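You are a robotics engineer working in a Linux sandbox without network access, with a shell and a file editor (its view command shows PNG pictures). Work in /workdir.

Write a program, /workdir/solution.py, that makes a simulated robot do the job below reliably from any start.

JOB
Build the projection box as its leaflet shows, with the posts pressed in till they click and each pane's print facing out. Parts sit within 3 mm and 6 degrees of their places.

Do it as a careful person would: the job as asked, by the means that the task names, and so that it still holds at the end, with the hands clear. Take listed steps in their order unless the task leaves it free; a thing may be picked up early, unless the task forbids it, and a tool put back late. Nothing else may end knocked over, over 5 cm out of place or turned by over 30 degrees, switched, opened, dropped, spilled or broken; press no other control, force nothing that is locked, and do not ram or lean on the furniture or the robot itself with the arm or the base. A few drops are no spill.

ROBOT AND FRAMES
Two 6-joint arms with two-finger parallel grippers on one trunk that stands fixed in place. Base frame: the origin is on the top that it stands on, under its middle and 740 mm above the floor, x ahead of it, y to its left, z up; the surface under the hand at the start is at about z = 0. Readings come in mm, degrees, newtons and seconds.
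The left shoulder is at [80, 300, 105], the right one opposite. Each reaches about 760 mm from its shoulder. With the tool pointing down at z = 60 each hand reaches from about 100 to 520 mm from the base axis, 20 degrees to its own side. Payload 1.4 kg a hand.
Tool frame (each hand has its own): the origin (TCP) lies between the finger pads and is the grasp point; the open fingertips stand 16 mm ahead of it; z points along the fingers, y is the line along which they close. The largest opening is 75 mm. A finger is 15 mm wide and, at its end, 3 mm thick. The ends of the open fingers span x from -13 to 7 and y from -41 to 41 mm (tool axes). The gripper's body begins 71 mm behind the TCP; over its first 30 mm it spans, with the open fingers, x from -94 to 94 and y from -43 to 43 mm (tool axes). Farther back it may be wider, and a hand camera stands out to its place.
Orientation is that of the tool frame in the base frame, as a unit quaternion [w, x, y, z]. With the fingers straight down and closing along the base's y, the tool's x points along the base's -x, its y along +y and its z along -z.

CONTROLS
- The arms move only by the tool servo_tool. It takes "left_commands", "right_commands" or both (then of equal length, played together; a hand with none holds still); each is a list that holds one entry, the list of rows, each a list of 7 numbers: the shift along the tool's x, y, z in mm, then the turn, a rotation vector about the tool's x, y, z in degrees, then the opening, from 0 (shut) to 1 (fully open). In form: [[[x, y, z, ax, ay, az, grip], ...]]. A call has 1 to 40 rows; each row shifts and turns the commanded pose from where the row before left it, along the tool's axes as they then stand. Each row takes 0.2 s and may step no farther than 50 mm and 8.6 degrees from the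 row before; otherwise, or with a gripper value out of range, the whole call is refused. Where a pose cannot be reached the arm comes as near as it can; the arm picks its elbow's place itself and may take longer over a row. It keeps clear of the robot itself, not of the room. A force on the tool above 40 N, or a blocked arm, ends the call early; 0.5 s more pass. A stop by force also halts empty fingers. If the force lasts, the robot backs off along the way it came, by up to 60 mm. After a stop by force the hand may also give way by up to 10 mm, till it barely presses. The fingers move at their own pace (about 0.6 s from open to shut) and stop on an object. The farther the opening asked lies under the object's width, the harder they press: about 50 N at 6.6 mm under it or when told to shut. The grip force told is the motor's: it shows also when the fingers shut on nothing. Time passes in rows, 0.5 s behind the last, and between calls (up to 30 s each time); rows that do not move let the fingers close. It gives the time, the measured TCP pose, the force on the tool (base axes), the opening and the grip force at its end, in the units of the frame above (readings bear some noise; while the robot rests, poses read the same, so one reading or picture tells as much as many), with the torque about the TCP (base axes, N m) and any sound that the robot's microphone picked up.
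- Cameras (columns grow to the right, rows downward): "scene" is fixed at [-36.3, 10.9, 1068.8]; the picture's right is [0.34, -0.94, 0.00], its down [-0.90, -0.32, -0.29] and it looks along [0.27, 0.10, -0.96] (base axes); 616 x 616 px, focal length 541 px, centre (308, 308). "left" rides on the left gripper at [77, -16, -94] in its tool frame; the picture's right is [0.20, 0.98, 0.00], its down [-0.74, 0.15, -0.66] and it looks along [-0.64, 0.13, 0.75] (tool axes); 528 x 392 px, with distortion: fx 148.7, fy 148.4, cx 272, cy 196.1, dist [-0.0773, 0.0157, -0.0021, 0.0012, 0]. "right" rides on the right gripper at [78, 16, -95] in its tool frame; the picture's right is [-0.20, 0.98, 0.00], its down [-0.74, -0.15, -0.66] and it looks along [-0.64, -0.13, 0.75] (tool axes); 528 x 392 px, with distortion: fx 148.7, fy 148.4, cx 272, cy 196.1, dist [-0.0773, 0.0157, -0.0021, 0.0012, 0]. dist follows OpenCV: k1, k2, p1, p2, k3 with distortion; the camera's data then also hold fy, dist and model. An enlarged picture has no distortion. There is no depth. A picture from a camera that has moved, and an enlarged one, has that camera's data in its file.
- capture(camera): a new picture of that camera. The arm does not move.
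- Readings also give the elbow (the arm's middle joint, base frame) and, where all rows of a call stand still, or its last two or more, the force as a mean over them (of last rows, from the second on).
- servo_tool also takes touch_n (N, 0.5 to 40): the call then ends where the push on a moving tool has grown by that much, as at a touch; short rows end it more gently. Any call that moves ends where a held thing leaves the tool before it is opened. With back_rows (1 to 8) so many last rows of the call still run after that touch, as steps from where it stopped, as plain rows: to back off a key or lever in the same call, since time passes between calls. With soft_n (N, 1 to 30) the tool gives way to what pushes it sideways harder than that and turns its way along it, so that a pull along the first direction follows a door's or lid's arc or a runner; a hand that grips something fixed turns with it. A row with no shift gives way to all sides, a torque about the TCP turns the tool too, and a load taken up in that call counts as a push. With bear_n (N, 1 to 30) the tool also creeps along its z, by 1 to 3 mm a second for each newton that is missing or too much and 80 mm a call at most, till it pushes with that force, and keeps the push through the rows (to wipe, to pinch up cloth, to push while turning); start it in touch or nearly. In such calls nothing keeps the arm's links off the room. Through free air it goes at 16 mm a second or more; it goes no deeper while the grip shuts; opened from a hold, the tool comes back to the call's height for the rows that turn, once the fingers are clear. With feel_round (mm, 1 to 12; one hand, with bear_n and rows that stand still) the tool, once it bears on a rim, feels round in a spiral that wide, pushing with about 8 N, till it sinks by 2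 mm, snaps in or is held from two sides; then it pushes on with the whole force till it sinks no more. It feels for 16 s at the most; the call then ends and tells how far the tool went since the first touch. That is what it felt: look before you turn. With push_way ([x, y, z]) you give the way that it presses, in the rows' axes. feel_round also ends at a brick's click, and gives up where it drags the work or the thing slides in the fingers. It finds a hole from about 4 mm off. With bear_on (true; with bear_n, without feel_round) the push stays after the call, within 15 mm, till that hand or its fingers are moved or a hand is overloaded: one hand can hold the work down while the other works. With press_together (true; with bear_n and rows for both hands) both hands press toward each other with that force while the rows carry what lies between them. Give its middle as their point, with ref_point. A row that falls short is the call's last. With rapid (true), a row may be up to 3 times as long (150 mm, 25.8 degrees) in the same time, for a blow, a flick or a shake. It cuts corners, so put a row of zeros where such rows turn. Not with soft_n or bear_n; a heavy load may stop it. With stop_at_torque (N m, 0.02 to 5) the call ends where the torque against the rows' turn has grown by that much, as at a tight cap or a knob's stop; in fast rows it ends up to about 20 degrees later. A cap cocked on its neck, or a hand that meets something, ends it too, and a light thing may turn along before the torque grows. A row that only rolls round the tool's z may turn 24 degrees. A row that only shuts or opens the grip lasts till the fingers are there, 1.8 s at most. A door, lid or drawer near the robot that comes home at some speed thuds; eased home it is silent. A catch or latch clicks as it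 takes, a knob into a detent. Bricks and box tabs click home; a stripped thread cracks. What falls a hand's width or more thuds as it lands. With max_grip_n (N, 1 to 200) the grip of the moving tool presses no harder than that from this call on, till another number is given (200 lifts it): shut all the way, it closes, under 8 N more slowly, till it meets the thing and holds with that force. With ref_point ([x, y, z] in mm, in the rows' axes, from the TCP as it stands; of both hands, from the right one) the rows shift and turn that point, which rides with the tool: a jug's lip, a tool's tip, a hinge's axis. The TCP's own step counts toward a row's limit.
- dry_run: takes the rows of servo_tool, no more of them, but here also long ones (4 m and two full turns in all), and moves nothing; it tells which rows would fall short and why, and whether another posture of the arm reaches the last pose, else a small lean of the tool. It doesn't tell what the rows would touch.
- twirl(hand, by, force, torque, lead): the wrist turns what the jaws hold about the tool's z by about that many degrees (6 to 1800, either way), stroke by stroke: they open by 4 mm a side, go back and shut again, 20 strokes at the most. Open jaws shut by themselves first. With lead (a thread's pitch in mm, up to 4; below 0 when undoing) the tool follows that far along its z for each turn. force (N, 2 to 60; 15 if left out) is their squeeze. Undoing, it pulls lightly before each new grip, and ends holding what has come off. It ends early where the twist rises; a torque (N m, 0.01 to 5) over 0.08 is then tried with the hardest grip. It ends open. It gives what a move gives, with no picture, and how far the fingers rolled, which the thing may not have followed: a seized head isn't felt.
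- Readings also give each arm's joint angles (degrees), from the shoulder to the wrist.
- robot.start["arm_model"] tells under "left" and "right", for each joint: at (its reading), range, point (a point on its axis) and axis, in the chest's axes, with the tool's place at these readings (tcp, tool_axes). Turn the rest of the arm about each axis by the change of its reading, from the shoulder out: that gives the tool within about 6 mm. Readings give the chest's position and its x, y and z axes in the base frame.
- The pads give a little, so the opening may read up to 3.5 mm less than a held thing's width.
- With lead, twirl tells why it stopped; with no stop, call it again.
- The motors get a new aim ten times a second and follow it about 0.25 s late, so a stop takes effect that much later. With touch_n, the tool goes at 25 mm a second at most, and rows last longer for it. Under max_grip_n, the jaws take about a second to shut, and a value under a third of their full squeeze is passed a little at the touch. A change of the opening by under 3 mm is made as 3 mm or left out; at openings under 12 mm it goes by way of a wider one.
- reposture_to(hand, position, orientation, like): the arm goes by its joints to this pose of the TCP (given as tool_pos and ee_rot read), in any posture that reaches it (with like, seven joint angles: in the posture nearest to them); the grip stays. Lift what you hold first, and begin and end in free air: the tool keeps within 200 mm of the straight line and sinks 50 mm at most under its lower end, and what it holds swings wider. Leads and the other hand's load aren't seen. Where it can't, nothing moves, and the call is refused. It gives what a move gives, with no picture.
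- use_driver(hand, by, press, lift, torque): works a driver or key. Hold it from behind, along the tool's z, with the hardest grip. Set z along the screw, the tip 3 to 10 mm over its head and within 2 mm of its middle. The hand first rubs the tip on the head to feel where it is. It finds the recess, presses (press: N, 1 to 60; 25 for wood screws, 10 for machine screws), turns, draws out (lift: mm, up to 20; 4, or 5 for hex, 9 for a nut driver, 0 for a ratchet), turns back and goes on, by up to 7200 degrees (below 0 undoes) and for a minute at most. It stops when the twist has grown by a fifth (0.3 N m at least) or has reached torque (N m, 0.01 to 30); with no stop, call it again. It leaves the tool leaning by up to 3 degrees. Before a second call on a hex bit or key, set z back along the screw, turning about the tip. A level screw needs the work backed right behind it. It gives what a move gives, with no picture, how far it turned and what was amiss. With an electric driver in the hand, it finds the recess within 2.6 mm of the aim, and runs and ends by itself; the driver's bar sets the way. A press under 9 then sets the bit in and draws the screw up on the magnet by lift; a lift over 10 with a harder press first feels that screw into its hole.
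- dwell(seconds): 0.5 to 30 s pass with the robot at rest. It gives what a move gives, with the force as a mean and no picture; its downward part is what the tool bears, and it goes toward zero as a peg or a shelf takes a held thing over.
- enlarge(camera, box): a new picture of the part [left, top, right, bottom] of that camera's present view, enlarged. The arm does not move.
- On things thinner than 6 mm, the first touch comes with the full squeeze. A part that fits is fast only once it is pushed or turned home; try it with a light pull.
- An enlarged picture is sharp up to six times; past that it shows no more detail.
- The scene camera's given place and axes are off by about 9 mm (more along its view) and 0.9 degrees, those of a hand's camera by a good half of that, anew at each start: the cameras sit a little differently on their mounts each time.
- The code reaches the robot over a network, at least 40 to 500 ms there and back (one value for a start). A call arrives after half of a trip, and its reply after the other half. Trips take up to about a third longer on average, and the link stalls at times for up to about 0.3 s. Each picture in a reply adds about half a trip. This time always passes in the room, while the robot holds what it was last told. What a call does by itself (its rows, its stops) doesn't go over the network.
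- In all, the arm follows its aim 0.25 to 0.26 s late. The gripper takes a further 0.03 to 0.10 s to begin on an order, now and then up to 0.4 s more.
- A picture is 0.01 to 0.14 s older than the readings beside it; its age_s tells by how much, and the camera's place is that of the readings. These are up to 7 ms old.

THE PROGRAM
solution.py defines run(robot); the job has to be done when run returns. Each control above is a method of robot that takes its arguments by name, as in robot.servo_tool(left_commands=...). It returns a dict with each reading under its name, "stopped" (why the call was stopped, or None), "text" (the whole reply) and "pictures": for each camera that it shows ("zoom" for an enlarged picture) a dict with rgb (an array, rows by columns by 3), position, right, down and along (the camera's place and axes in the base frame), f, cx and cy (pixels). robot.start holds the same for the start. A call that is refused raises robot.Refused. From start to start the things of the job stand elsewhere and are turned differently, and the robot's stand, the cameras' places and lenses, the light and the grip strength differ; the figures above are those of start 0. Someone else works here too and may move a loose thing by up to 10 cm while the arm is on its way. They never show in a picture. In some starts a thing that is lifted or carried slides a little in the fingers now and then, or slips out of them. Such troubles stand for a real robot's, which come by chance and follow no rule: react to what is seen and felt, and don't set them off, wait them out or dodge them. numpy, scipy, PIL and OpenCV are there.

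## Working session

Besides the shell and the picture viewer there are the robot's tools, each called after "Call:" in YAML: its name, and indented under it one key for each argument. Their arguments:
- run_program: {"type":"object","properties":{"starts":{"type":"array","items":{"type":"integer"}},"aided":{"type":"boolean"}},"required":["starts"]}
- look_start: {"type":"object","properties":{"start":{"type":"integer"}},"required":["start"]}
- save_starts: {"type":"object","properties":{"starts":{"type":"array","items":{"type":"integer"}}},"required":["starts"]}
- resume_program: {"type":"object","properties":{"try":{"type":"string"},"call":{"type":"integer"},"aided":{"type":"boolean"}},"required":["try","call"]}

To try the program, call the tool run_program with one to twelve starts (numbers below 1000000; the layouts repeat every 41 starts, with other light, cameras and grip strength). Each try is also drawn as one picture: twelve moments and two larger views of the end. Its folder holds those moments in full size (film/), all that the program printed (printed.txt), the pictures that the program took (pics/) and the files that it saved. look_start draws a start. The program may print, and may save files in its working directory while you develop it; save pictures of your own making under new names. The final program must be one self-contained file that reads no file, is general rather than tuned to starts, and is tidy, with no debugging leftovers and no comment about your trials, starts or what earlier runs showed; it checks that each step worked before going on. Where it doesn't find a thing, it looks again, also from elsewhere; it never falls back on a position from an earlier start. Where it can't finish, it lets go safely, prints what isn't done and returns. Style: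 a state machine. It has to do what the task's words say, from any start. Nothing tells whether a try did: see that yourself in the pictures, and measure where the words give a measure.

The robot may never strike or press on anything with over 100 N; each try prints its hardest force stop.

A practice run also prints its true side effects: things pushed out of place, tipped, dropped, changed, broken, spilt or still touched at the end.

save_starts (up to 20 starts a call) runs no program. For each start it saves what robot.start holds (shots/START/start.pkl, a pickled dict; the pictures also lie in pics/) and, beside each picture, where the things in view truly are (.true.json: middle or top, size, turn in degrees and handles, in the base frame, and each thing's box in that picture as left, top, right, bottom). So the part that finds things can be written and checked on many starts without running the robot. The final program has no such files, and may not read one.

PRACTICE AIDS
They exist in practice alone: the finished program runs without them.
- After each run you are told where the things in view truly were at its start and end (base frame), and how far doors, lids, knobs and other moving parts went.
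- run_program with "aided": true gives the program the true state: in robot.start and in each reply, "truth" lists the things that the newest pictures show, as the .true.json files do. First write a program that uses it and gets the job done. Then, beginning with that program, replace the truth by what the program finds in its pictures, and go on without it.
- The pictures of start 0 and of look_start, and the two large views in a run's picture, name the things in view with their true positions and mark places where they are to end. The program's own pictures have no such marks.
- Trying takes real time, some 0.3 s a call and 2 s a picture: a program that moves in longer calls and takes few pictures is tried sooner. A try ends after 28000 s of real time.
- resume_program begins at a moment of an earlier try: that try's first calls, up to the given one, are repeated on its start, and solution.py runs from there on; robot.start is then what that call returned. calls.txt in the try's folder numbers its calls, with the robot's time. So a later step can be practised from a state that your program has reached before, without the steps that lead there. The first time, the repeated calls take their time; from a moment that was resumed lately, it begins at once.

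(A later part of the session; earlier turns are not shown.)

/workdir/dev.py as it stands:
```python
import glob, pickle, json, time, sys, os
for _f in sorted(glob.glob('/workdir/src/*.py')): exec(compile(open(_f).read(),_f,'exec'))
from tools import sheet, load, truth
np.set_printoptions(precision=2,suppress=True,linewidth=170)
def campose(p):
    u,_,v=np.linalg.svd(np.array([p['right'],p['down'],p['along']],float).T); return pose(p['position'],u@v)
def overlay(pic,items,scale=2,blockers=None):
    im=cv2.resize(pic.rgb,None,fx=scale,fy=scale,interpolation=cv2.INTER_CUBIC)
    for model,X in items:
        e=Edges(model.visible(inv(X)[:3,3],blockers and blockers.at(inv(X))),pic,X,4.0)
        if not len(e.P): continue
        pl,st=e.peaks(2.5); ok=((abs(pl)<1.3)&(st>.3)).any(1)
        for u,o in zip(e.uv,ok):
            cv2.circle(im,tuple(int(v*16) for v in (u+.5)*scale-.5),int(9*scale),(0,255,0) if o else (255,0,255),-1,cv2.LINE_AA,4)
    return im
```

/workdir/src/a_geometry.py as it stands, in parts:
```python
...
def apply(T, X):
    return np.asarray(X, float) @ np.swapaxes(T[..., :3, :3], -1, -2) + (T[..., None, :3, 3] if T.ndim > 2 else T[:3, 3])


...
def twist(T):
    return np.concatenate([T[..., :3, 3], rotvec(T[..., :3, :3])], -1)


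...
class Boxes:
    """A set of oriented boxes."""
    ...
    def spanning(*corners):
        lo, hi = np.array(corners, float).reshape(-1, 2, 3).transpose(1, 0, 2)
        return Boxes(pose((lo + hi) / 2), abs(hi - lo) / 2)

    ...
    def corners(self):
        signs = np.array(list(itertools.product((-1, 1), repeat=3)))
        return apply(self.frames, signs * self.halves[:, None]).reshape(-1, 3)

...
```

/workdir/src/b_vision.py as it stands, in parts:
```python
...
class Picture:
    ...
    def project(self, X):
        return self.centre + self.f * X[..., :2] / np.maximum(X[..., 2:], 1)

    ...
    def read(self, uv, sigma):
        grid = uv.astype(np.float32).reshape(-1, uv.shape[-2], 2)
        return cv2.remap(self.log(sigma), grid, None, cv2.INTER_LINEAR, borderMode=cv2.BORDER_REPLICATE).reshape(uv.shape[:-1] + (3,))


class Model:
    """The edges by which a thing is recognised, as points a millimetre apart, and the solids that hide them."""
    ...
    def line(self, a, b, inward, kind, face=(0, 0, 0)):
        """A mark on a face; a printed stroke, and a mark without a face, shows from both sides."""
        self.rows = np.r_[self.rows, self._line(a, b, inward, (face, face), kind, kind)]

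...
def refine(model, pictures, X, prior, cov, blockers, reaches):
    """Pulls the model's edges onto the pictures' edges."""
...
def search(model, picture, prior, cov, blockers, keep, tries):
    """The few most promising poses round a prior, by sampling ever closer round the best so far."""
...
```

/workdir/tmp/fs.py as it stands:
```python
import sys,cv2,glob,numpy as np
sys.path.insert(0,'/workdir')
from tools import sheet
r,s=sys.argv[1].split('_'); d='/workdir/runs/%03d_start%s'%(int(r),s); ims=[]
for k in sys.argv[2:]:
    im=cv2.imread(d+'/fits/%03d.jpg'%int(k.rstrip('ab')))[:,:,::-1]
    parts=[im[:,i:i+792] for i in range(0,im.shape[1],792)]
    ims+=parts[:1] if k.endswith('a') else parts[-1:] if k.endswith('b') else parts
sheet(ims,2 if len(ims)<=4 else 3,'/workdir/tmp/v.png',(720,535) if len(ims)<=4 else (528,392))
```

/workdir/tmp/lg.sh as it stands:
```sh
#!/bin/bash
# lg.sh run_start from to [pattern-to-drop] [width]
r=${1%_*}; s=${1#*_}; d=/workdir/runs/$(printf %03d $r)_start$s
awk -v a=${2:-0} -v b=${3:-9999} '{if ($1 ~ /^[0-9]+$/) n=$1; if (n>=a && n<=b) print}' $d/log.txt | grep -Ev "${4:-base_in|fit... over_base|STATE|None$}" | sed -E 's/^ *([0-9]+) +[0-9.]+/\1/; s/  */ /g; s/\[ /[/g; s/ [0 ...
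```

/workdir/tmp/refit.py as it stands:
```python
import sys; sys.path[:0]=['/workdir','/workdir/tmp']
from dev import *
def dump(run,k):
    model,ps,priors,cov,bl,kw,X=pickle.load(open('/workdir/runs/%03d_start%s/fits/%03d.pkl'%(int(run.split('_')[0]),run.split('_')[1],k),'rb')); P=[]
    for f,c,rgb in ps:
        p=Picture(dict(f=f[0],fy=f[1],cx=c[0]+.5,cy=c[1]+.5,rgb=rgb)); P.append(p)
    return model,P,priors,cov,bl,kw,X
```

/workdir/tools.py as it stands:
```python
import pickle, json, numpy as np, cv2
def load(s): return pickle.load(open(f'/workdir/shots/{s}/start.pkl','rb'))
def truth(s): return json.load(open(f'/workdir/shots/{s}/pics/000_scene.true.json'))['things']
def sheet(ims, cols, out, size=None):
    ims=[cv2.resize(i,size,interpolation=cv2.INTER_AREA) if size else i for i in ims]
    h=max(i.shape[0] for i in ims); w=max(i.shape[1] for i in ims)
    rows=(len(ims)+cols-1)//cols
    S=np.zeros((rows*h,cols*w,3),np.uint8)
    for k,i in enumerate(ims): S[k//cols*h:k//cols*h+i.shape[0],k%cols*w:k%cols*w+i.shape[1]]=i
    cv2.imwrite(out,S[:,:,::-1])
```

Call:
run_program:
  starts: [3,5,8,10]
  aided: true

```text
start 3: the program ran to its end; ended at 1183 s after 554 calls; force stops 0; side effects: none; picture: runs/038_start3/film.png
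truly, at the start (base frame, mm): projection base middle [206.0, 60.0, 15.0], turned -91.0 degrees; orange step block middle [272.0, 242.0, 35.0], turned -136.0 degrees; orange round boss middle [198.0, 382.0, 28.0], turned 17.0 degrees; blue pane middle [310.0, -260.0, 57.0], turned -81.0 degrees; green pane middle [394.0, -247.0, 57.0], turned -81.0 degrees; yellow pane middle [419.0, 305.0, 25.0], turned 171.0 degrees; grooved post middle [210.0, -195.0, 70.0], turned -81.0 degrees; grooved post middle [219.0, -255.0, 70.0], turned -81.0 degrees; grooved post middle [229.0, -314.0, 70.0], turned -81.0 degrees; grooved post middle [238.0, -373.0, 70.0], turned -81.0 degrees; parts board middle [356.0, 375.0, 13.0], turned -90.0 degrees; parts board middle [338.0, -266.0, 14.0], turned -81.0 degrees; projection box leaflet middle [626.0, 60.0, 133.0], turned -90.0 degrees
truly, at the end (base frame, mm): projection base middle [206.0, 60.0, 15.0], turned -91.0 degrees; orange step block middle [205.0, 60.0, 45.0], turned -90.0 degrees; orange round boss middle [205.0, 76.0, 42.0], turned -44.0 degrees; blue pane middle [312.0, -262.0, 57.0], turned -88.0 degrees; green pane middle [424.0, -26.0, 3.0], turned -128.0 degrees; yellow pane middle [419.0, 305.0, 25.0], turned 171.0 degrees; grooved post middle [270.0, -6.0, 68.0], turned -91.0 degrees; grooved post middle [272.0, 124.0, 68.0], turned -91.0 degrees; grooved post middle [142.0, 126.0, 68.0], turned -1.0 degrees; grooved post middle [140.0, -4.0, 68.0], turned -1.0 degrees; parts board middle [356.0, 375.0, 13.0], turned -90.0 degrees; parts board middle [339.0, -271.0, 14.0], turned -88.0 degrees
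374 Setback in the state 'pass_on': a pose is out of reach
499 Setback in the state 'carry': no way to bring the green pane to its place
512 Setback in the state 'locate': the green pane is not where it was
553 Setback in the state 'choose': no way to bring the green pane to its place
554 Setback in the state 'choose': no way to bring the green pane to its place

start 5: the program ran to its end; ended at 1562 s after 623 calls; force stops 0; side effects: views roof is still touched; picture: runs/038_start5/film.png
truly, at the start (base frame, mm): projection base middle [331.0, 51.0, 15.0], turned -166.0 degrees; orange step block middle [273.0, 279.0, 35.0], turned -62.0 degrees; orange round boss middle [308.0, 464.0, 20.0], turned -119.0 degrees; blue pane middle [319.0, -298.0, 57.0], turned -91.0 degrees; green pane middle [403.0, -300.0, 57.0], turned -91.0 degrees; yellow pane middle [466.0, 335.0, 21.0], turned 83.0 degrees; grooved post middle [232.0, -217.0, 70.0], turned -91.0 degrees; grooved post middle [231.0, -277.0, 70.0], turned -91.0 degrees; grooved post middle [230.0, -337.0, 70.0], turned -91.0 degrees; grooved post middle [229.0, -397.0, 70.0], turned -91.0 degrees; parts board middle [345.0, -309.0, 14.0], turned -91.0 degrees; parts board middle [320.0, 322.0, 13.0], turned -89.0 degrees; projection box leaflet middle [626.0, 10.0, 133.0], turned -90.0 degrees
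truly, at the end (base frame, mm): projection base middle [331.0, 51.0, 15.0], turned -166.0 degrees; orange step block middle [331.0, 52.0, 45.0], turned -164.0 degrees; orange round boss middle [346.0, 56.0, 42.0], turned -44.0 degrees; blue pane middle [315.0, 114.0, 67.0], turned -166.0 degrees; green pane middle [269.0, 35.0, 67.0], turned -76.0 degrees; yellow pane middle [332.0, 51.0, 143.0], turned -166.0 degrees; grooved post middle [410.0, 4.0, 68.0], turned -76.0 degrees; grooved post middle [378.0, 130.0, 68.0], turned -76.0 degrees; grooved post middle [284.0, -28.0, 68.0], turned 104.0 degrees; grooved post middle [252.0, 98.0, 68.0], turned -75.0 degrees; projection box leaflet middle [626.0, 10.0, 133.0], turned -90.0 degrees; parts board middle [345.0, -308.0, 14.0], turned -91.0 degrees; parts board middle [320.0, 322.0, 13.0], turned -89.0 degrees
534 Setback in the state 'present': the base is not where it was
595 Setback in the state 'align': the top is not where it was
609 Setback in the state 'align': the top is not where it was
623 Setback in the state 'align': the top is not where it was

start 8: the program ran to its end; ended at 1495 s after 719 calls; force stops 0; side effects: views roof is still touched; picture: runs/038_start8/film.png
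truly, at the start (base frame, mm): projection base middle [231.0, 91.0, 15.0], turned -73.0 degrees; orange step block middle [224.0, 322.0, 35.0], turned -160.0 degrees; orange round boss middle [194.0, 511.0, 28.0], turned 144.0 degrees; blue pane middle [298.0, -181.0, 57.0], turned -91.0 degrees; green pane middle [383.0, -182.0, 57.0], turned -91.0 degrees; yellow pane middle [478.0, 436.0, 22.0], turned -8.0 degrees; grooved post middle [210.0, -99.0, 70.0], turned -91.0 degrees; grooved post middle [209.0, -159.0, 70.0], turned -91.0 degrees; grooved post middle [208.0, -219.0, 70.0], turned -91.0 degrees; grooved post middle [208.0, -279.0, 70.0], turned -91.0 degrees; parts board middle [324.0, -191.0, 14.0], turned -91.0 degrees; parts board middle [343.0, 412.0, 13.0], turned -92.0 degrees; projection box leaflet middle [626.0, 118.0, 133.0], turned -91.0 degrees
truly, at the end (base frame, mm): projection base middle [231.0, 91.0, 15.0], turned -73.0 degrees; orange step block middle [230.0, 91.0, 45.0], turned -73.0 degrees; orange round boss middle [226.0, 107.0, 42.0], turned 73.0 degrees; blue pane middle [169.0, 73.0, 67.0], turned -73.0 degrees; green pane middle [250.0, 29.0, 67.0], turned 17.0 degrees; yellow pane middle [231.0, 93.0, 182.0], turned -73.0 degrees; grooved post middle [187.0, 10.0, 68.0], turned -74.0 degrees; grooved post middle [274.0, 172.0, 68.0], turned -73.0 degrees; grooved post middle [311.0, 47.0, 68.0], turned -73.0 degrees; grooved post middle [150.0, 135.0, 68.0], turned -163.0 degrees; parts board middle [324.0, -191.0, 14.0], turned -91.0 degrees; parts board middle [343.0, 412.0, 13.0], turned -92.0 degrees; projection box leaflet middle [626.0, 118.0, 133.0], turned -91.0 degrees
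223 Setback in the state 'pick': a pose was not reached
683 Setback in the state 'present': the base is not where it was
699 Setback in the state 'present': the base is not where it was
709 Setback in the state 'present': the base is not where it was
719 Setback in the state 'present': the base is not where it was

start 10: the program ran to its end; ended at 1743 s after 765 calls; force stops 0; side effects: views roof is still touched; picture: runs/038_start10/film.png
truly, at the start (base frame, mm): projection base middle [375.0, 155.0, 15.0], turned -21.0 degrees; orange step block middle [437.0, 356.0, 35.0], turned 173.0 degrees; orange round boss middle [199.0, 438.0, 28.0], turned -35.0 degrees; blue pane middle [305.0, -172.0, 57.0], turned -86.0 degrees; green pane middle [390.0, -166.0, 57.0], turned -86.0 degrees; yellow pane middle [387.0, 545.0, 24.0], turned -10.0 degrees; grooved post middle [211.0, -99.0, 70.0], turned -86.0 degrees; grooved post middle [216.0, -159.0, 70.0], turned -86.0 degrees; grooved post middle [220.0, -218.0, 70.0], turned -86.0 degrees; grooved post middle [224.0, -278.0, 70.0], turned -86.0 degrees; parts board middle [311.0, 476.0, 13.0], turned -87.0 degrees; parts board middle [332.0, -181.0, 14.0], turned -86.0 degrees
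truly, at the end (base frame, mm): projection base middle [375.0, 155.0, 15.0], turned -21.0 degrees; orange step block middle [374.0, 155.0, 45.0], turned -21.0 degrees; orange round boss middle [359.0, 160.0, 42.0], turned -46.0 degrees; blue pane middle [351.0, 94.0, 67.0], turned -21.0 degrees; green pane middle [435.0, 132.0, 67.0], turned 69.0 degrees; yellow pane middle [372.0, 157.0, 182.0], turned -21.0 degrees; grooved post middle [459.0, 193.0, 68.0], turned -20.0 degrees; grooved post middle [412.0, 71.0, 68.0], turned -22.0 degrees; grooved post middle [337.0, 239.0, 68.0], turned 69.0 degrees; grooved post middle [291.0, 117.0, 68.0], turned -21.0 degrees; projection box leaflet middle [621.0, 148.0, 133.0], turned -89.0 degrees; parts board middle [350.0, -174.0, 14.0], turned -88.0 degrees; parts board middle [311.0, 476.0, 13.0], turned -87.0 degrees
561 Setback in the state 'release': the green pane does not sit in its place
699 Setback in the state 'present': the base is not where it was
716 Setback in the state 'present': the base is not where it was
747 Setback in the state 'present': the base is not where it was
765 Setback in the state 'present': the base is not where it was
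```

```bash
cd /workdir; tmp/lg.sh 38_5 520 600 "None$|nudge|landing" 125
```

```text
522 fit219 sight l top share 0.91 n 487 moved [-0.3 1.6 -0.1 0.5 0.3 -0. ] d 173
528 fingers left 0.0 11.5 [-0. 0. 0.]
530 fit220 in_hand l top share 0.90 n 502 moved [-0.2 1.2 -0.2 -0.1 0.1 0.1] d 139
530 STATE carry (real 1543 s)
530 plan top ([('l', 13, 9)], 1.8)
530 STATE present (real 1543 s)
534 fit221 base_in l share 0.17 n 1028 moved [-1.4 -1.1 2.8 -0.2 0.7 0.5] d 275
534 PRINT Setback in the state 'present': the base is not where it was
534 TROUBLE base_in:234 < arrive:41 < new:36 < present:135 < step:30 Lost
534 STATE recover (real 1567 s)
536 fingers right 35.1 35.1 [0. 0. -0.]
537 fit222 in_hand l top share 0.91 n 494 moved [-3.7 0. -6.4 0. 1.5 0. ] d 143
537 STATE search (real 1579 s)
546 fit223 spot r base share 0.23 n 334 moved [-2.5 -8.5 -9.9 0.6 -1.9 1.2] d 437
547 fit224 spot r base share 0.59 n 352 moved [-3.5 30. 0.1 -1.3 0.4 10. ] d 396
547 fit225 spot r base share 0.59 n 352 moved [-0. -0.1 -0. -0.3 0. 0. ] d 396
549 fit226 spot s base share 0.21 n 564 moved [2.2 -0.9 1.8 1.4 -0.5 0.4] d 1120
550 fit227 spot s base share 0.79 n 558 moved [31.4 1.8 6.7 -0.7 -0.1 -20.2] d 1095
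550 fit228 spot s base share 0.79 n 558 moved [0. -0. 0.1 -0. -0. 0. ] d 1095
550 spot scene base 0.79 (-4 3 6, 0 0)
550 STATE carry (real 1626 s)
550 plan top ([('l', 13, 9), ('r', 106, 90), ('l', 20, 39)], 7.2)
550 STATE pass_on (real 1627 s)
553 fit229 in_hand l top share 0.91 n 505 moved [-0.2 0.1 0.3 0.4 -0.2 -0. ] d 143
556 fit230 sight r top share 0.74 n 185 moved [-2.1 -2.4 0.4 0.3 -0.8 -0.4] d 264
562 fingers right 0.0 3.0 [1. 1. 1.]
563 fingers left 24.0 24.1 [0. 0. 1.]
565 fit231 in_hand r top share 0.70 n 159 moved [-0.8 -0.2 -0.6 0.2 -0.4 0.2] d 195
565 STATE carry (real 1663 s)
565 plan top ([('r', 106, 90), ('l', 20, 39)], 3.5)
565 STATE pass_on (real 1663 s)
568 fit232 in_hand r top share 0.77 n 167 moved [-2.6 -2.2 0.6 0.1 -0.1 1. ] d 192
571 fit233 sight l top share 0.82 n 469 moved [5. 5.3 0.6 -0.5 1.3 -0.9] d 175
580 fingers left 0.0 11.5 [0. 1. 0.]
581 fingers right 17.0 16.6 [0. -0. 0.]
583 fit234 in_hand l top share 0.78 n 409 moved [0.2 1. -1.1 -0. -0.1 0.4] d 141
583 STATE carry (real 1714 s)
583 plan top ([('l', 20, 39)], 0.8)
583 STATE present (real 1715 s)
587 fit235 base_in l share 0.53 n 1401 moved [-0.2 -0.5 0.1 -0.2 0.2 0.2] d 253
587 fit236 in_hand l top share 0.77 n 405 moved [-0.1 -0. -0.1 0. 0. -0.1] d 141
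587 arrive True gaps [1.1 -2.1 54.5] rot [0. -1.2 -0.3] F [1. 1. -0.] w 11.5
591 hover gaps [1.4 -0.4 14.1] rot [-0.8 -1.5 0.2] F [0. 0. 0.] w 11.5
591 STATE align (real 1749 s)
593 fit237 base_in l share 0.44 n 3287 moved [-0.5 -0.3 0.1 -0. 0. 0. ] d 221
595 fit238 base_in r share 0.41 n 2167 moved [-0.7 -0.3 0.5 -0.2 0.1 -0.1] d 342
595 PRINT Setback in the state 'align': the top is not where it was
595 TROUBLE measure:80 < gauge:85 < new:36 < align:144 < step:30 Lost
595 STATE recover (real 1772 s)
598 fit239 in_hand l top share 0.72 n 404 moved [-0.1 -0. -0.2 -0. -0. 0. ] d 141
598 STATE search (real 1785 s)
598 STATE carry (real 1785 s)
598 plan top ([('l', 20, 39)], 2.3)
598 STATE present (real 1785 s)
```

```bash
cd /workdir && python tmp/fs.py 38_5 221 237a 237b 238b
```

```text
(no output)
```

View /workdir/tmp/v.png

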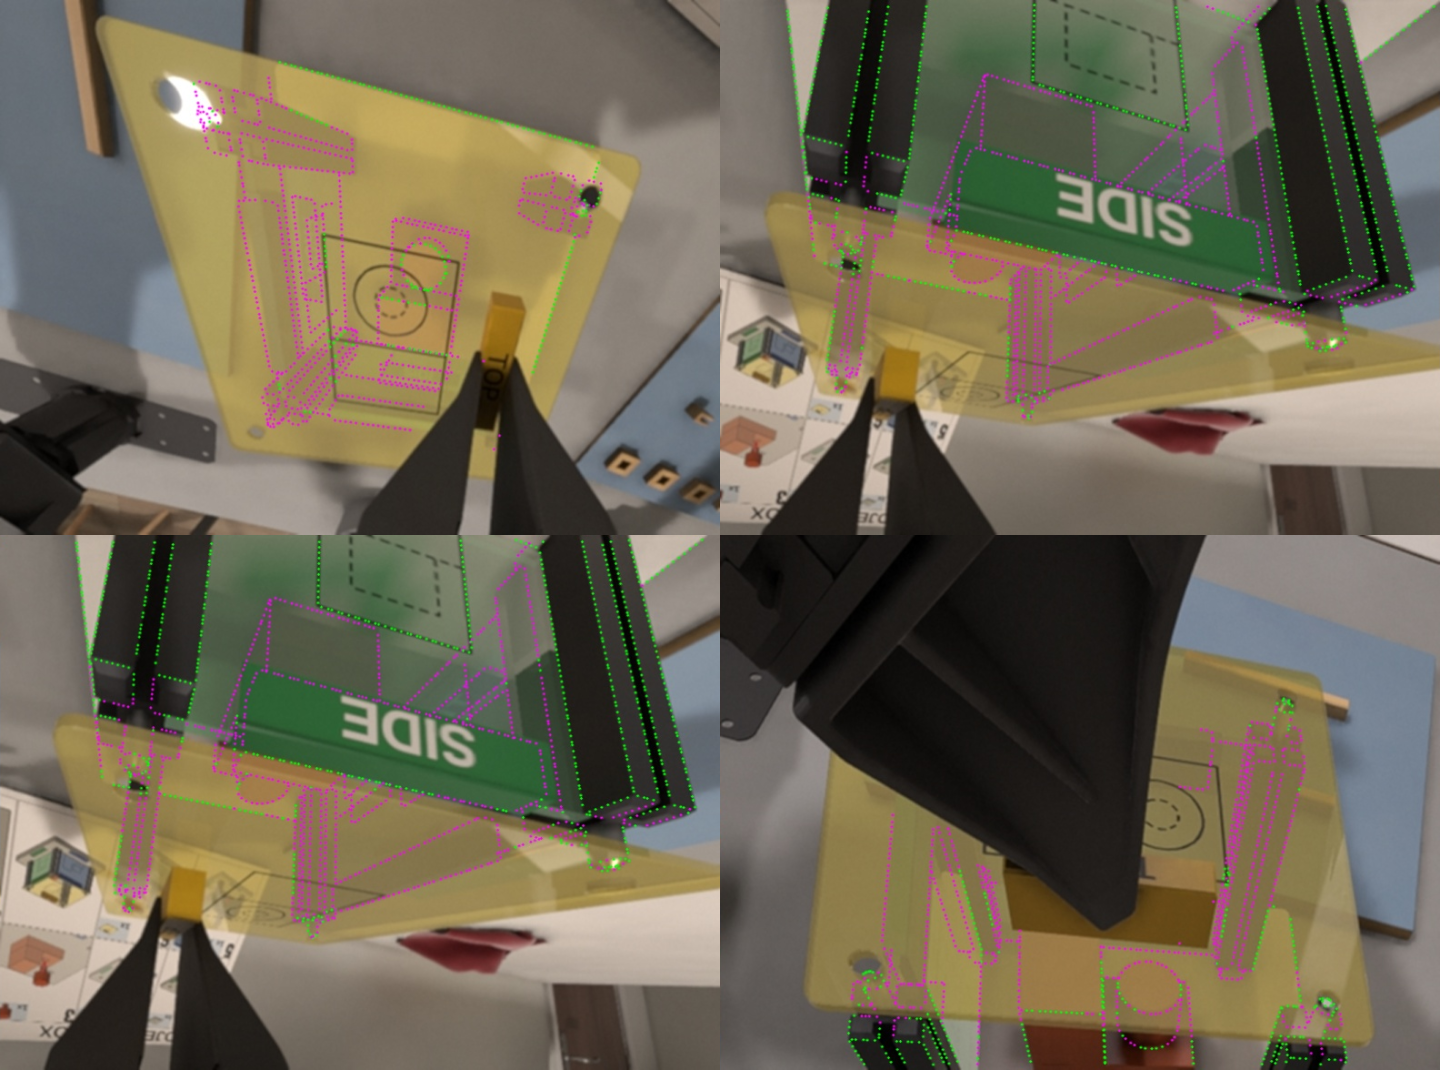

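```bash
cd /workdir && tmp/lg.sh 38_3 360 378 "None$|nudge|landing|STATE" 125; echo; tmp/lg.sh 38_3 462 500 "nudge|landing|STATE|spot" 125; echo; tmp/lg.sh 38_8 212 226 "None$|nudge|landing|STATE" 125
```

```text
360 fit152 sight r post share 0.90 n 206 moved [-1.1 -0.6 0.5 -2. 0.2 -0.7] d 170
367 fingers right 0.0 19.1 [0. -1. -0.]
368 fingers left 34.0 34.2 [-0. 0. -0.]
370 fit153 in_hand r post share 0.93 n 300 moved [-0.3 -0.4 0.4 -0. 1. -0. ] d 131
370 plan post ([('r', 174, 119), ('l', 48, 9)], 3.2)
373 fit154 in_hand r post share 0.24 n 66 moved [-2.8 0.5 0.9 -1.1 -2.9 0.1] d 128
374 fit155 in_hand r post share 0.55 n 71 moved [-39.4 -1.3 12.6 -0.6 33.4 0.4] d 90
374 PRINT Setback in the state 'pass_on': a pose is out of reach
374 TROUBLE travel:144 < approach:60 < hand_over:98 < pass_on:127 < step:30 Trouble
376 fingers left 48.2 48.4 [1. -0. -0.]
378 fit156 in_hand r post share 0.38 n 325 moved [9.3 -1. 2.4 -1.5 -3.6 -0. ] d 99

463 fit186 in_hand l green pane share 0.86 n 185 moved [-0.5 0.3 -0.6 0.1 1.1 -0.1] d 151
466 fit187 sight r green pane share 0.83 n 129 moved [-0.1 -0. 3.7 0.1 -0.8 -0.5] d 210
475 fingers right 0.0 2.0 [0. -0. 1.]
476 fingers left 21.0 21.2 [-0. -0. 0.]
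478 fit188 in_hand r green pane share 0.77 n 126 moved [1.8 1.5 -0.6 0.4 -3.1 1.3] d 172
478 plan green pane None
478 plan green pane ([('r', 135, 150), ('l', 109, 20)], 6.9)
481 fit189 in_hand r green pane share 0.77 n 124 moved [-2.6 0. -0.8 0. 0.9 0.2] d 170
484 fit190 sight l green pane share 0.87 n 183 moved [8. -2. 0.6 -0.1 -2.3 -0.7] d 262
490 fingers left 0.0 6.1 [0. 1. 0.]
491 fingers right 17.0 17.1 [-0. -0. -0.]
493 fit191 in_hand l green pane share 0.84 n 93 moved [-4.9 0.9 -0.7 0. 3.7 -0.8] d 227
493 plan green pane None
493 plan green pane None
498 fingers left 21.0 21.2 [-0. 0. -0.]
499 PRINT Setback in the state 'carry': no way to bring the green pane to its place
499 TROUBLE make_plan:53 < carry:119 < step:30 Trouble

213 fit113 sight l post share 0.68 n 364 moved [0.1 2.1 3.9 0.8 0.5 -1. ] d 233
221 fingers left 0.0 19.1 [1. -2. 0.]
222 text ['left hand out of reach, approached as far as the arm can: row 11 (row 11: the arm would meet the other arm; short 
223 PRINT Setback in the state 'pick': a pose was not reached
223 TROUBLE drive:130 < follow:156 < glide:180 < pick:113 < step:30 Trouble
225 fit114 in_hand l post share 0.83 n 483 moved [0.6 -3.2 -2.1 0.3 0.3 3.5] d 177
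225 plan post ([('l', 67, 29)], 1.9)
```

```bash
cd /workdir && tmp/lg.sh 38_10 470 690 "None$|nudge|landing|STATE|base_in|fit... over_base|fit... spot" 115
```

```text
473 fingers left 0.0 2.2 [2. 1. 1.]
474 fingers right 21.0 21.1 [-0. -0. -0.]
476 fit192 in_hand l green pane share 0.72 n 225 moved [3.1 0. 4.7 -0.2 -1.2 -0.3] d 149
476 plan green pane ([('l', 162, 59), ('r', 12, 50)], 3.2)
479 fit193 in_hand l green pane share 0.67 n 220 moved [0.3 -0.1 -0.1 -0. -0.2 -0. ] d 149
482 fit194 sight r green pane share 0.80 n 168 moved [1.2 -1.2 0.3 -0.3 0.6 0.6] d 216
486 fingers right 0.0 6.2 [-1. -0. -0.]
487 fingers left 17.0 17.1 [-0. -0. -0.]
489 fit195 in_hand r green pane share 0.90 n 187 moved [-1.6 -0.3 -2.4 -0.2 -1. 0.2] d 153
489 plan green pane ([('r', 12, 50), ('l', 162, 59), ('r', 10, 55)], 6.9)
492 fit196 in_hand r green pane share 0.88 n 191 moved [-0.5 -0.1 0.8 -0.3 -0.7 0.1] d 152
495 fit197 sight l green pane share 0.87 n 130 moved [1.4 0.1 6.7 -0.1 -3.2 -0.6] d 202
503 fingers left 0.0 2.2 [1. 1. 1.]
504 fingers right 21.0 21.1 [0. -0. -0.]
506 fit198 in_hand l green pane share 0.70 n 226 moved [-3. 0.1 -3.5 -0.1 4.6 -0.3] d 158
506 plan green pane ([('l', 162, 59), ('r', 12, 50)], 3.2)
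509 fit199 in_hand l green pane share 0.69 n 225 moved [-0.4 0.1 -0.3 -0. 0.1 0. ] d 159
512 fit200 sight r green pane share 0.85 n 171 moved [0.8 0.1 -0.3 -0.6 -1. 0.4] d 217
517 fingers right 0.0 6.2 [1. 0. 1.]
518 fingers left 17.0 17.1 [-0. 0. -0.]
520 fit201 in_hand r green pane share 0.91 n 198 moved [-2.1 0.4 2.2 0. 0.9 0.2] d 148
520 plan green pane ([('r', 12, 50)], 0.7)
524 fit203 in_hand r green pane share 0.77 n 197 moved [0.2 -0.4 -0.4 -0. 0.5 0.1] d 149
524 arrive True gaps [2.7 1. 134.9] rot [-0.1 -0.2 0. ] F [-0. -0. -2.] w 6.2
528 hover gaps [0.4 -3. 99.5] rot [-1.4 0.7 -0.2] F [0. 0. -0.] w 6.2
530 over_base right [0.4 -3.5 101.1] [-1.7 0.7 -0.1] sig [1. 0.2 0.8 0.3 0.8 0.3]
532 over_base left [1. -2.8 98.9] [-1.7 -0.1 -0.8] sig [0.5 1.3 0.8 0.4 0.3 0.4]
532 gauge gaps [0.5 -2.6 99.4] rot [-1.7 0.4 -0.4] F [0. 0. -0.] w 6.2
539 align True gaps [-0.6 -0.4 104.7] rot [-0.6 0.3 -0.2] F [-0. -0. -0.] w 6.2
541 over_base right [-0.7 1.9 102.9] [1.1 0.1 0.5] sig [1.1 0.3 1.1 0.4 0.9 0.3]
543 over_base left [-0.6 -0.6 104. ] [-0.6 -0.1 -0.5] sig [0.5 1.3 0.8 0.4 0.3 0.4]
543 gauge gaps [-0.9 -0.6 103.9] rot [-0.1 0.2 0.1] F [-0. -0. -0.] w 6.2
546 align True gaps [-0. -0.3 105.3] rot [0.1 -0.1 0.1] F [1. 0. -0.] w 6.2
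547 peck False gaps [0.7 -0.4 99. ] rot [-0.5 0.2 0.1] F [0. 0. 1.] w 6.2
548 press right 3.0 [435.9 126.3 103.5] [1. 1. 1.] True
548 coax True gaps [0. -1.5 85.5] rot [-1.9 0.8 0.2] F [1. 1. 1.] w 6.2
549 lower gaps [-1.3 0.1 0.1] rot [-0.2 0.1 0. ] F [4. 2. 2.] w 6.2
550 press right 6 [434.1 127.1 15.4] [1. 0. 7.] False
551 press True gaps [-0.3 -0.2 -0.1] rot [-0. 0.1 -0. ] F [-2. -3. 0.] w 6.2
552 fingers right 21.0 21.1 [-0. -0. 0.]
555 over_base right [-1. 0.2 0.7] [-0.2 0.1 -0.7] sig [2.7 1.4 1.2 1. 1.7 1. ]
557 over_base left [-2.9 2.4 4.7] [-1.6 -3.2 -1.3] sig [0.7 1.3 1.7 0.4 0.5 0.5]
557 inspect False gaps [-1.6 -40.5 30. ] rot [-0.3 0.3 -0. ] F [0. 1. -1.] w 21.1
559 over_base right [-1. 0. 1.4] [-1.4 -0.1 -1.3] sig [2.7 1.4 1.1 1. 1.5 0.8]
561 over_base left [-2.8 2.5 4.6] [-1.5 -3.2 -1.4] sig [0.7 1.3 1.7 0.4 0.5 0.6]
561 inspect False gaps [-1.6 -40.5 30. ] rot [-0.3 0.3 -0. ] F [0. 1. -1.] w 21.1
561 PRINT Setback in the state 'release': the green pane does not sit in its place
561 TROUBLE release:171 < step:30 Trouble
563 fingers left 31.1 31.0 [-0. -0. 0.]
564 fingers right 35.1 35.0 [2. 1. 1.]
564 plan green pane ([('r', 101, 59)], 2.3)
569 fit220 sight r green pane share 0.67 n 255 moved [-4.8 2.4 5.5 0. -1. 1. ] d 302
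570 plan green pane ([('r', 101, 59)], 2.2)
573 fit221 sight r green pane share 0.59 n 63 moved [-1.4 0.2 0.5 1.8 1.8 -1.9] d 197
579 fingers right 0.0 6.5 [-0. -2. 0.]
581 fit222 in_hand r green pane share 0.69 n 143 moved [7.2 -0.6 -7. 0.3 -2.4 1.3] d 127
581 plan green pane ([('r', 101, 59)], 1.4)
584 fit224 in_hand r green pane share 0.76 n 178 moved [-0.8 0.5 -0.4 0. -0. -0.4] d 126
584 arrive True gaps [-0.5 -1.3 145.2] rot [-0.1 0.4 0.1] F [1. 0. 0.] w 6.2
588 hover gaps [-2. -4.2 98.5] rot [-1.8 1.2 -0.2] F [-0. 0. -1.] w 6.2
590 over_base right [-3.8 -5.3 100.3] [-1.5 0.7 -0.9] sig [0.7 0.2 0.7 0.3 0.5 0.3]
592 over_base left [-1.1 -5.2 97.6] [-2. -1.8 -1.7] sig [0.5 1.2 1.2 0.4 0.3 0.4]
592 gauge gaps [-3.5 -4.6 99.4] rot [-1.6 -0.4 -1.2] F [-0. 0. -1.] w 6.2
599 align True gaps [-0. 0.6 107. ] rot [-0.1 -2. -0.2] F [-2. -2. -2.] w 6.2
601 over_base right [-1.9 0.1 108. ] [0.3 -1. -0.1] sig [0.7 0.2 0.7 0.3 0.5 0.3]
603 over_base left [1.4 0.3 105.2] [-0.5 -3.2 -0.7] sig [0.5 1.2 1.1 0.4 0.3 0.4]
603 gauge gaps [-1.5 1.1 107.2] rot [-0. -1.9 -0.3] F [-2. -2. -2.] w 6.2
605 align True gaps [-0.2 0. 106.5] rot [-0.3 -2.4 0.1] F [-0. -1. -0.] w 6.2
607 over_base right [-0.1 -0.4 104.5] [1. -2.1 0.5] sig [0.8 0.2 0.7 0.3 0.4 0.3]
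609 over_base left [2.9 -1.5 103.5] [-1. -3.4 -0.3] sig [0.6 1.2 1.2 0.4 0.4 0.4]
609 gauge gaps [0.1 -1. 105.2] rot [0.1 -2.5 0.5] F [-0. -1. -0.] w 6.2
610 align True gaps [-0.6 -0. 105.4] rot [0.3 -2.1 0. ] F [-0. -0. -0.] w 6.2
611 peck False gaps [-1. -0.1 98.7] rot [-0.3 -1.8 0.1] F [-0. 0. 1.] w 6.2
612 press right 3.0 [434.2 127.1 105.1] [2. 2. 2.] False
612 coax True gaps [-1.8 -1.5 87.1] rot [-1.5 -1.3 0.1] F [2. 2. 2.] w 6.2
613 lower gaps [-1.6 -0.9 6.1] rot [-0.1 -0.1 0.1] F [-1. -1. 5.] w 6.2
614 press right 6 [432.4 127. 15.8] [-1. -1. 6.] False
615 press True gaps [-3.4 -0.6 -0. ] rot [-0.2 -0. 0.4] F [0. -0. 1.] w 6.2
616 fingers right 21.0 21.1 [-0. -0. 0.]
619 over_base right [0.2 0.6 1.8] [-2.1 -1.1 -1.1] sig [2.7 1.7 0.9 1.2 0.4 0.4]
621 over_base left [-5.1 1.4 8.8] [-0.9 -3.1 -0.8] sig [0.8 1.2 1.9 0.4 0.6 0.6]
621 inspect True gaps [-3.2 -57.1 33.2] rot [-0.6 0.1 0.5] F [1. 1. -2.] w 21.1
621 plan blue pane ([('l', 20, 29)], 0.4)
626 fit241 sight l blue pane share 0.67 n 380 moved [-7.5 17.9 28.7 -3. 0.6 -1.1] d 274
631 plan blue pane ([('l', 18, 34)], 0.5)
634 fit246 sight l blue pane share 0.66 n 160 moved [-1.2 0.8 -1.1 -2.2 -1.1 -1.3] d 223
640 fingers left 0.0 6.2 [2. -2. 2.]
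642 fit247 in_hand l blue pane share 0.75 n 183 moved [2.6 0.8 -1.6 0.3 1.1 -0.2] d 169
642 plan blue pane ([('l', 18, 34)], 0.4)
645 fit249 in_hand l blue pane share 0.79 n 189 moved [-0.4 -0.3 -2. -0.3 0.9 0.2] d 171
645 arrive True gaps [-2.2 -1.6 140.1] rot [0. 1.7 -0.3] F [-0. -0. 1.] w 6.2
649 hover gaps [-3. 2.4 105.7] rot [0.5 1.1 0.2] F [-0. -1. 0.] w 6.2
651 over_base left [-2.2 2.2 104. ] [0.4 1.5 0. ] sig [1.1 0.2 1.5 0.3 0.9 0.3]
653 over_base right [-2.3 3.6 101. ] [2.4 -0.4 0.7] sig [0.3 1.4 1. 0.4 0.3 0.4]
653 gauge gaps [-2.1 2.1 102.4] rot [1.2 0.1 0.2] F [-0. -1. 0.] w 6.2
656 align True gaps [-0.9 0.1 107. ] rot [0.5 -0.8 0.1] F [-0. -0. -1.] w 6.2
658 over_base left [0.4 -0.3 105. ] [-0.1 -0.3 -0.3] sig [1. 0.3 1.7 0.3 0.9 0.3]
660 over_base right [-0.9 1.1 105.9] [1.7 -1.4 0.4] sig [0.3 1.4 0.9 0.4 0.3 0.4]
660 gauge gaps [-0.9 -0.4 106.8] rot [0.6 -1.4 -0.2] F [-0. -0. -1.] w 6.2
663 align True gaps [-0.6 0.2 106.9] rot [0.6 -1.4 0.2] F [0. -0. 0.] w 6.2
664 peck True gaps [-0.2 -0.4 95.5] rot [1.2 0.4 0.1] F [0. 0. 0.] w 6.2
665 lower gaps [-0.4 -1.6 1. ] rot [-0. 0.1 -0.4] F [2. -5. 3.] w 6.2
666 press left 6 [350.4 89.9 18.2] [1. -2. 9.] False
667 press True gaps [-0.1 -1.9 1.2] rot [-0.2 0. -0.4] F [-1. -2. 2.] w 6.2
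668 fingers left 21.0 21.1 [-1. -0. 0.]
671 over_base left [3.1 2. 5.4] [1.7 3.5 0.3] sig [2.2 1.4 1.2 0.8 0.5 0.3]
673 over_base right [-1.1 -2.8 4.3] [2.7 1.3 1.2] sig [0.4 1.5 1.8 0.4 0.4 0.5]
673 inspect False gaps [-27.4 0.8 34.9] rot [-0.1 0.4 -0.5] F [1. 0. 0.] w 21.1
675 over_base left [0.1 0.1 1.4] [0.3 -0.9 -0.1] sig [2.7 2.4 1.5 1.4 2.1 0.4]
677 over_base right [-0.3 -1.2 2.2] [1.8 0. -0. ] sig [0.4 1.5 1.9 0.4 0.5 0.6]
677 inspect True gaps [-27.4 0.8 34.9] rot [-0.1 0.4 -0.5] F [1. 0. 0.] w 21.1
677 plan top ([('l', 41, 20), ('r', 98, 90), ('l', 7, 20)], 9.4)
682 fit266 sight l top share 0.91 n 454 moved [1.8 -1.2 18.7 -0. -0.2 -0.1] d 217
682 plan top ([('l', 7, 20)], 0.8)
685 fit267 sight l top share 0.91 n 503 moved [-0.7 0.1 -0.1 -0.2 -0.2 0. ] d 170
```

```bash
cd /workdir && grep -E "^(557|601|603|660) " runs/038_start10/log.txt | grep "fit" | sed -E 's/  */ /g' | cut -c1-110
```

```text
557 1212.9 fit214 base_in l share 0.82 n 2147 moved [-0.6 -0.1 -0.1 0. 0.2 -0. ] d 264 6.4s
557 1212.9 fit215 over_base l green pane share 0.62 n 390 moved [ 2.4 2.9 4.7 -3.2 1.6 -1.3] d 279 0.7s
601 1334.7 fit229 base_in r share 0.70 n 1123 moved [ 1.8 -1.7 -0.2 -0.3 0. -0. ] d 233 4.5s
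601 1334.7 fit230 over_base r green pane share 0.78 n 274 moved [-0.5 1.8 1.1 1. -0.4 0.1] d 124 1.0s
603 1334.7 fit231 base_in l share 0.90 n 2150 moved [-0.7 0.6 0.1 0.1 0.1 -0.2] d 291 5.9s
603 1334.7 fit232 over_base l green pane share 0.74 n 617 moved [-0.2 -1.4 -1.8 -1.3 0.4 -0.5] d 228 0.9s
660 1484.4 fit256 base_in r share 0.70 n 2967 moved [ 2.1 -0.3 0.7 0. -0.2 -0.3] d 365 8.1s
660 1484.4 fit257 over_base r blue pane share 0.73 n 826 moved [-0. 1. -1.1 1.2 -0.6 0.4] d 239 0.9s
```

```bash
cd /workdir && python tmp/fs.py 38_10 215b 230a 232b 257b
```

```text
(no output)
```

View /workdir/tmp/v.png

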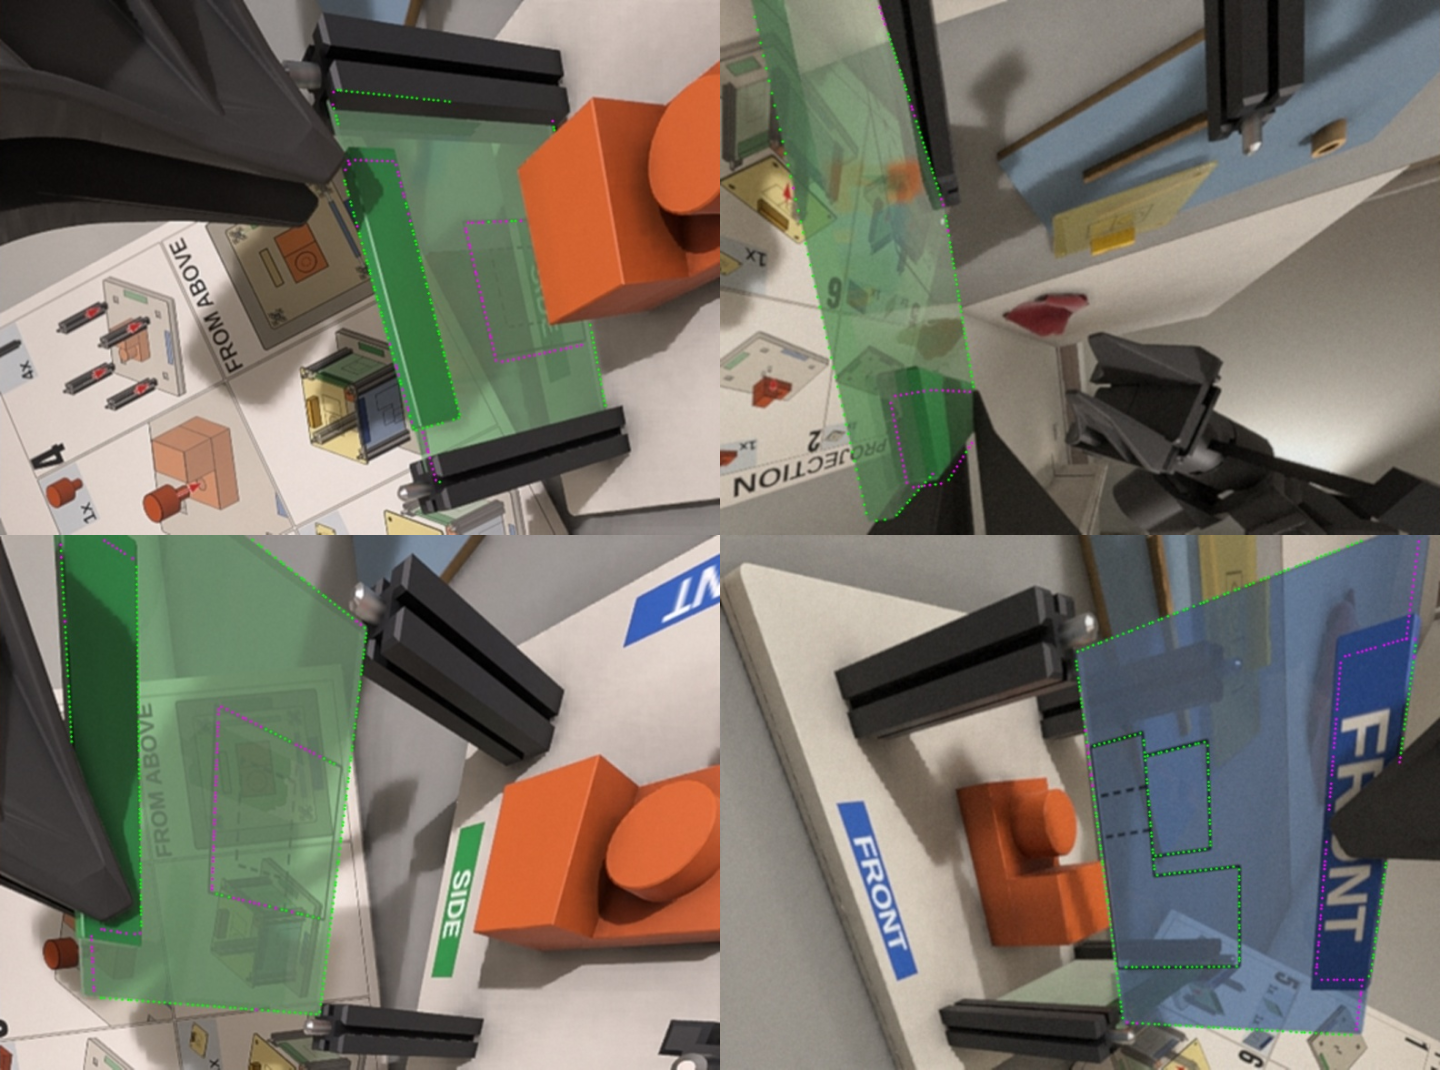

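```bash
cd /workdir && cat > tmp/pd.py <<'EOF'
from refit import *
import re
items=[]
for run in ('38_5','38_8','38_10'):
    for l in open('/workdir/runs/038_start%s/log.txt'%run.split('_')[1]):
        m=re.search(r'fit(\d+) (sight|in_hand|over_base) \w (blue|green) pane share ([\d.]+) n (\d+)',l)
        if m and int(m[5])>150: items.append((m[3],dump(run,int(m[1]))))
items=items[::2]
print(len(items))
def model(col,w=59.5,h=98,t=1.5,hw=44,h0=82,h1=98,ht=3.5,sy=1.6,sz=0):
    sk,pk,strokes=(BLUE,PALE_BLUE,[[(-36, 2), (-36, 22), (4, 22), (4, 54), (36, 54), (36, 2)], [(-30, 22), (-30, 44), (-2, 44), (-2, 22)]]) if col=='blue' else (GREEN,PALE_GREEN,[[(-24, 2), (-24, 54), (24, 54), (24, 2)]])
    m=Model(); m.box((-w,-t,0),(w,t,h),pk,-1,opaque=False); m.box((-hw,-ht,h0),(hw,ht,h1),sk,-1)
    for s in strokes:
        for (x0,z0),(x1,z1) in zip(s,s[1:]): m.line((x0,-sy,z0+sz),(x1,-sy,z1+sz),EX if x0==x1 else EZ,STROKE,-EY)
    return m
Xs=[d[6] for _,d in items]
def score(keep=False,**k):
    ms={c:model(c,**k) for c in ('blue','green')}; s=[]
    for i,(c,(m,P,pr,cov,bl,kw,X)) in enumerate(items):
        f=refine(ms[c],P,Xs[i],pr[0],cov*4,bl,(7,4,2.5)); s.append(f.share)
        if keep: Xs[i]=f.X
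    return np.mean(s)
p=dict(w=59.5,h=98,t=1.5,hw=44,h0=82,h1=98,ht=3.5,sy=1.6,sz=0)
print('old',score(h=96,hw=40)); print('new',score(True,**p))
for rnd in range(2):
  for k,d in (('hw',1),('h',.7),('h0',.7),('h1',.7),('w',.4),('ht',.4),('sy',.4),('sz',.5),('t',.3)):
    vs=[p[k]+j*d for j in (-2,-1,0,1,2)]; ss=[score(**{**p,k:v}) for v in vs]; p[k]=vs[int(np.argmax(ss))]
    if rnd: print(k,np.round(vs,1),np.round(ss,3),flush=True)
  score(True,**p)
EOF
cd tmp && timeout 570 python pd.py
```

```text
46
old 0.7782796870829661
new 0.7735593324918102
hw [42 43 44 45 46] [0.83 0.84 0.85 0.84 0.84]
h [95.9 96.6 97.3 98.  98.7] [0.84 0.84 0.85 0.82 0.82]
h0 [79.2 79.9 80.6 81.3 82. ] [0.84 0.85 0.85 0.83 0.8 ]
h1 [96.6 97.3 98.  98.7 99.4] [0.81 0.82 0.85 0.83 0.81]
w [58.7 59.1 59.5 59.9 60.3] [0.84 0.85 0.85 0.85 0.84]
ht [2.7 3.1 3.5 3.9 4.3] [0.83 0.85 0.85 0.84 0.81]
sy [1.2 1.6 2.  2.4 2.8] [0.83 0.85 0.85 0.85 0.82]
sz [-1.5 -1.  -0.5  0.   0.5] [0.83 0.85 0.85 0.85 0.84]
t [1.2 1.5 1.8 2.1 2.4] [0.84 0.85 0.85 0.84 0.83]
```

```bash
cd /workdir/tmp && python - <<'EOF'
s=open('pd.py').read(); s=s[:s.index('Xs=[')]
s+='''
ims=[]
for run,k,c,i in (('38_10',215,'green',0),('38_10',230,'green',0),('38_10',232,'green',0),('38_10',257,'blue',0)):
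    m0,P,pr,cov,bl,kw,X=dump(run,k); m=model(c,h=97,h0=80,t=1.55,sy=1.8,sz=-.3); f=fit(m,P,pr,cov,bl,**kw); print(k,round(f.share,2),twist(inv(pr[0])@f.X).round(1))
    im=overlay(P[i],[(m,f.X)],3,bl); uv=P[i].project(apply(f.X,Boxes.spanning((-60,-2,0),(60,2,98)).corners()))*3
    lo=np.maximum(uv.min(0)-30,0).astype(int); hi=(uv.max(0)+30).astype(int); im=im[lo[1]:hi[1],lo[0]:hi[0]]; s=min(760/im.shape[1],640/im.shape[0]); im=cv2.resize(im,None,fx=s,fy=s)
    out=np.zeros((640,760,3),np.uint8); out[:im.shape[0],:im.shape[1]]=im; ims.append(out)
cv2.imwrite('v.png',np.vstack([np.hstack(ims[:2]),np.hstack(ims[2:])])[:,:,::-1])
'''
open('pd2.py','w').write(s)
EOF
python pd2.py
```

```text
46
215 0.77 [ 0.2 -1.3 -0.  -0.5 -0.1  0. ]
230 0.82 [ 0.5  1.5 -0.6  1.  -0.4  0.2]
232 0.78 [-0.3 -0.1 -0.6  0.6 -0.1  0.2]
257 0.93 [-0.   0.6 -0.8  0.5 -0.8  0.1]
```

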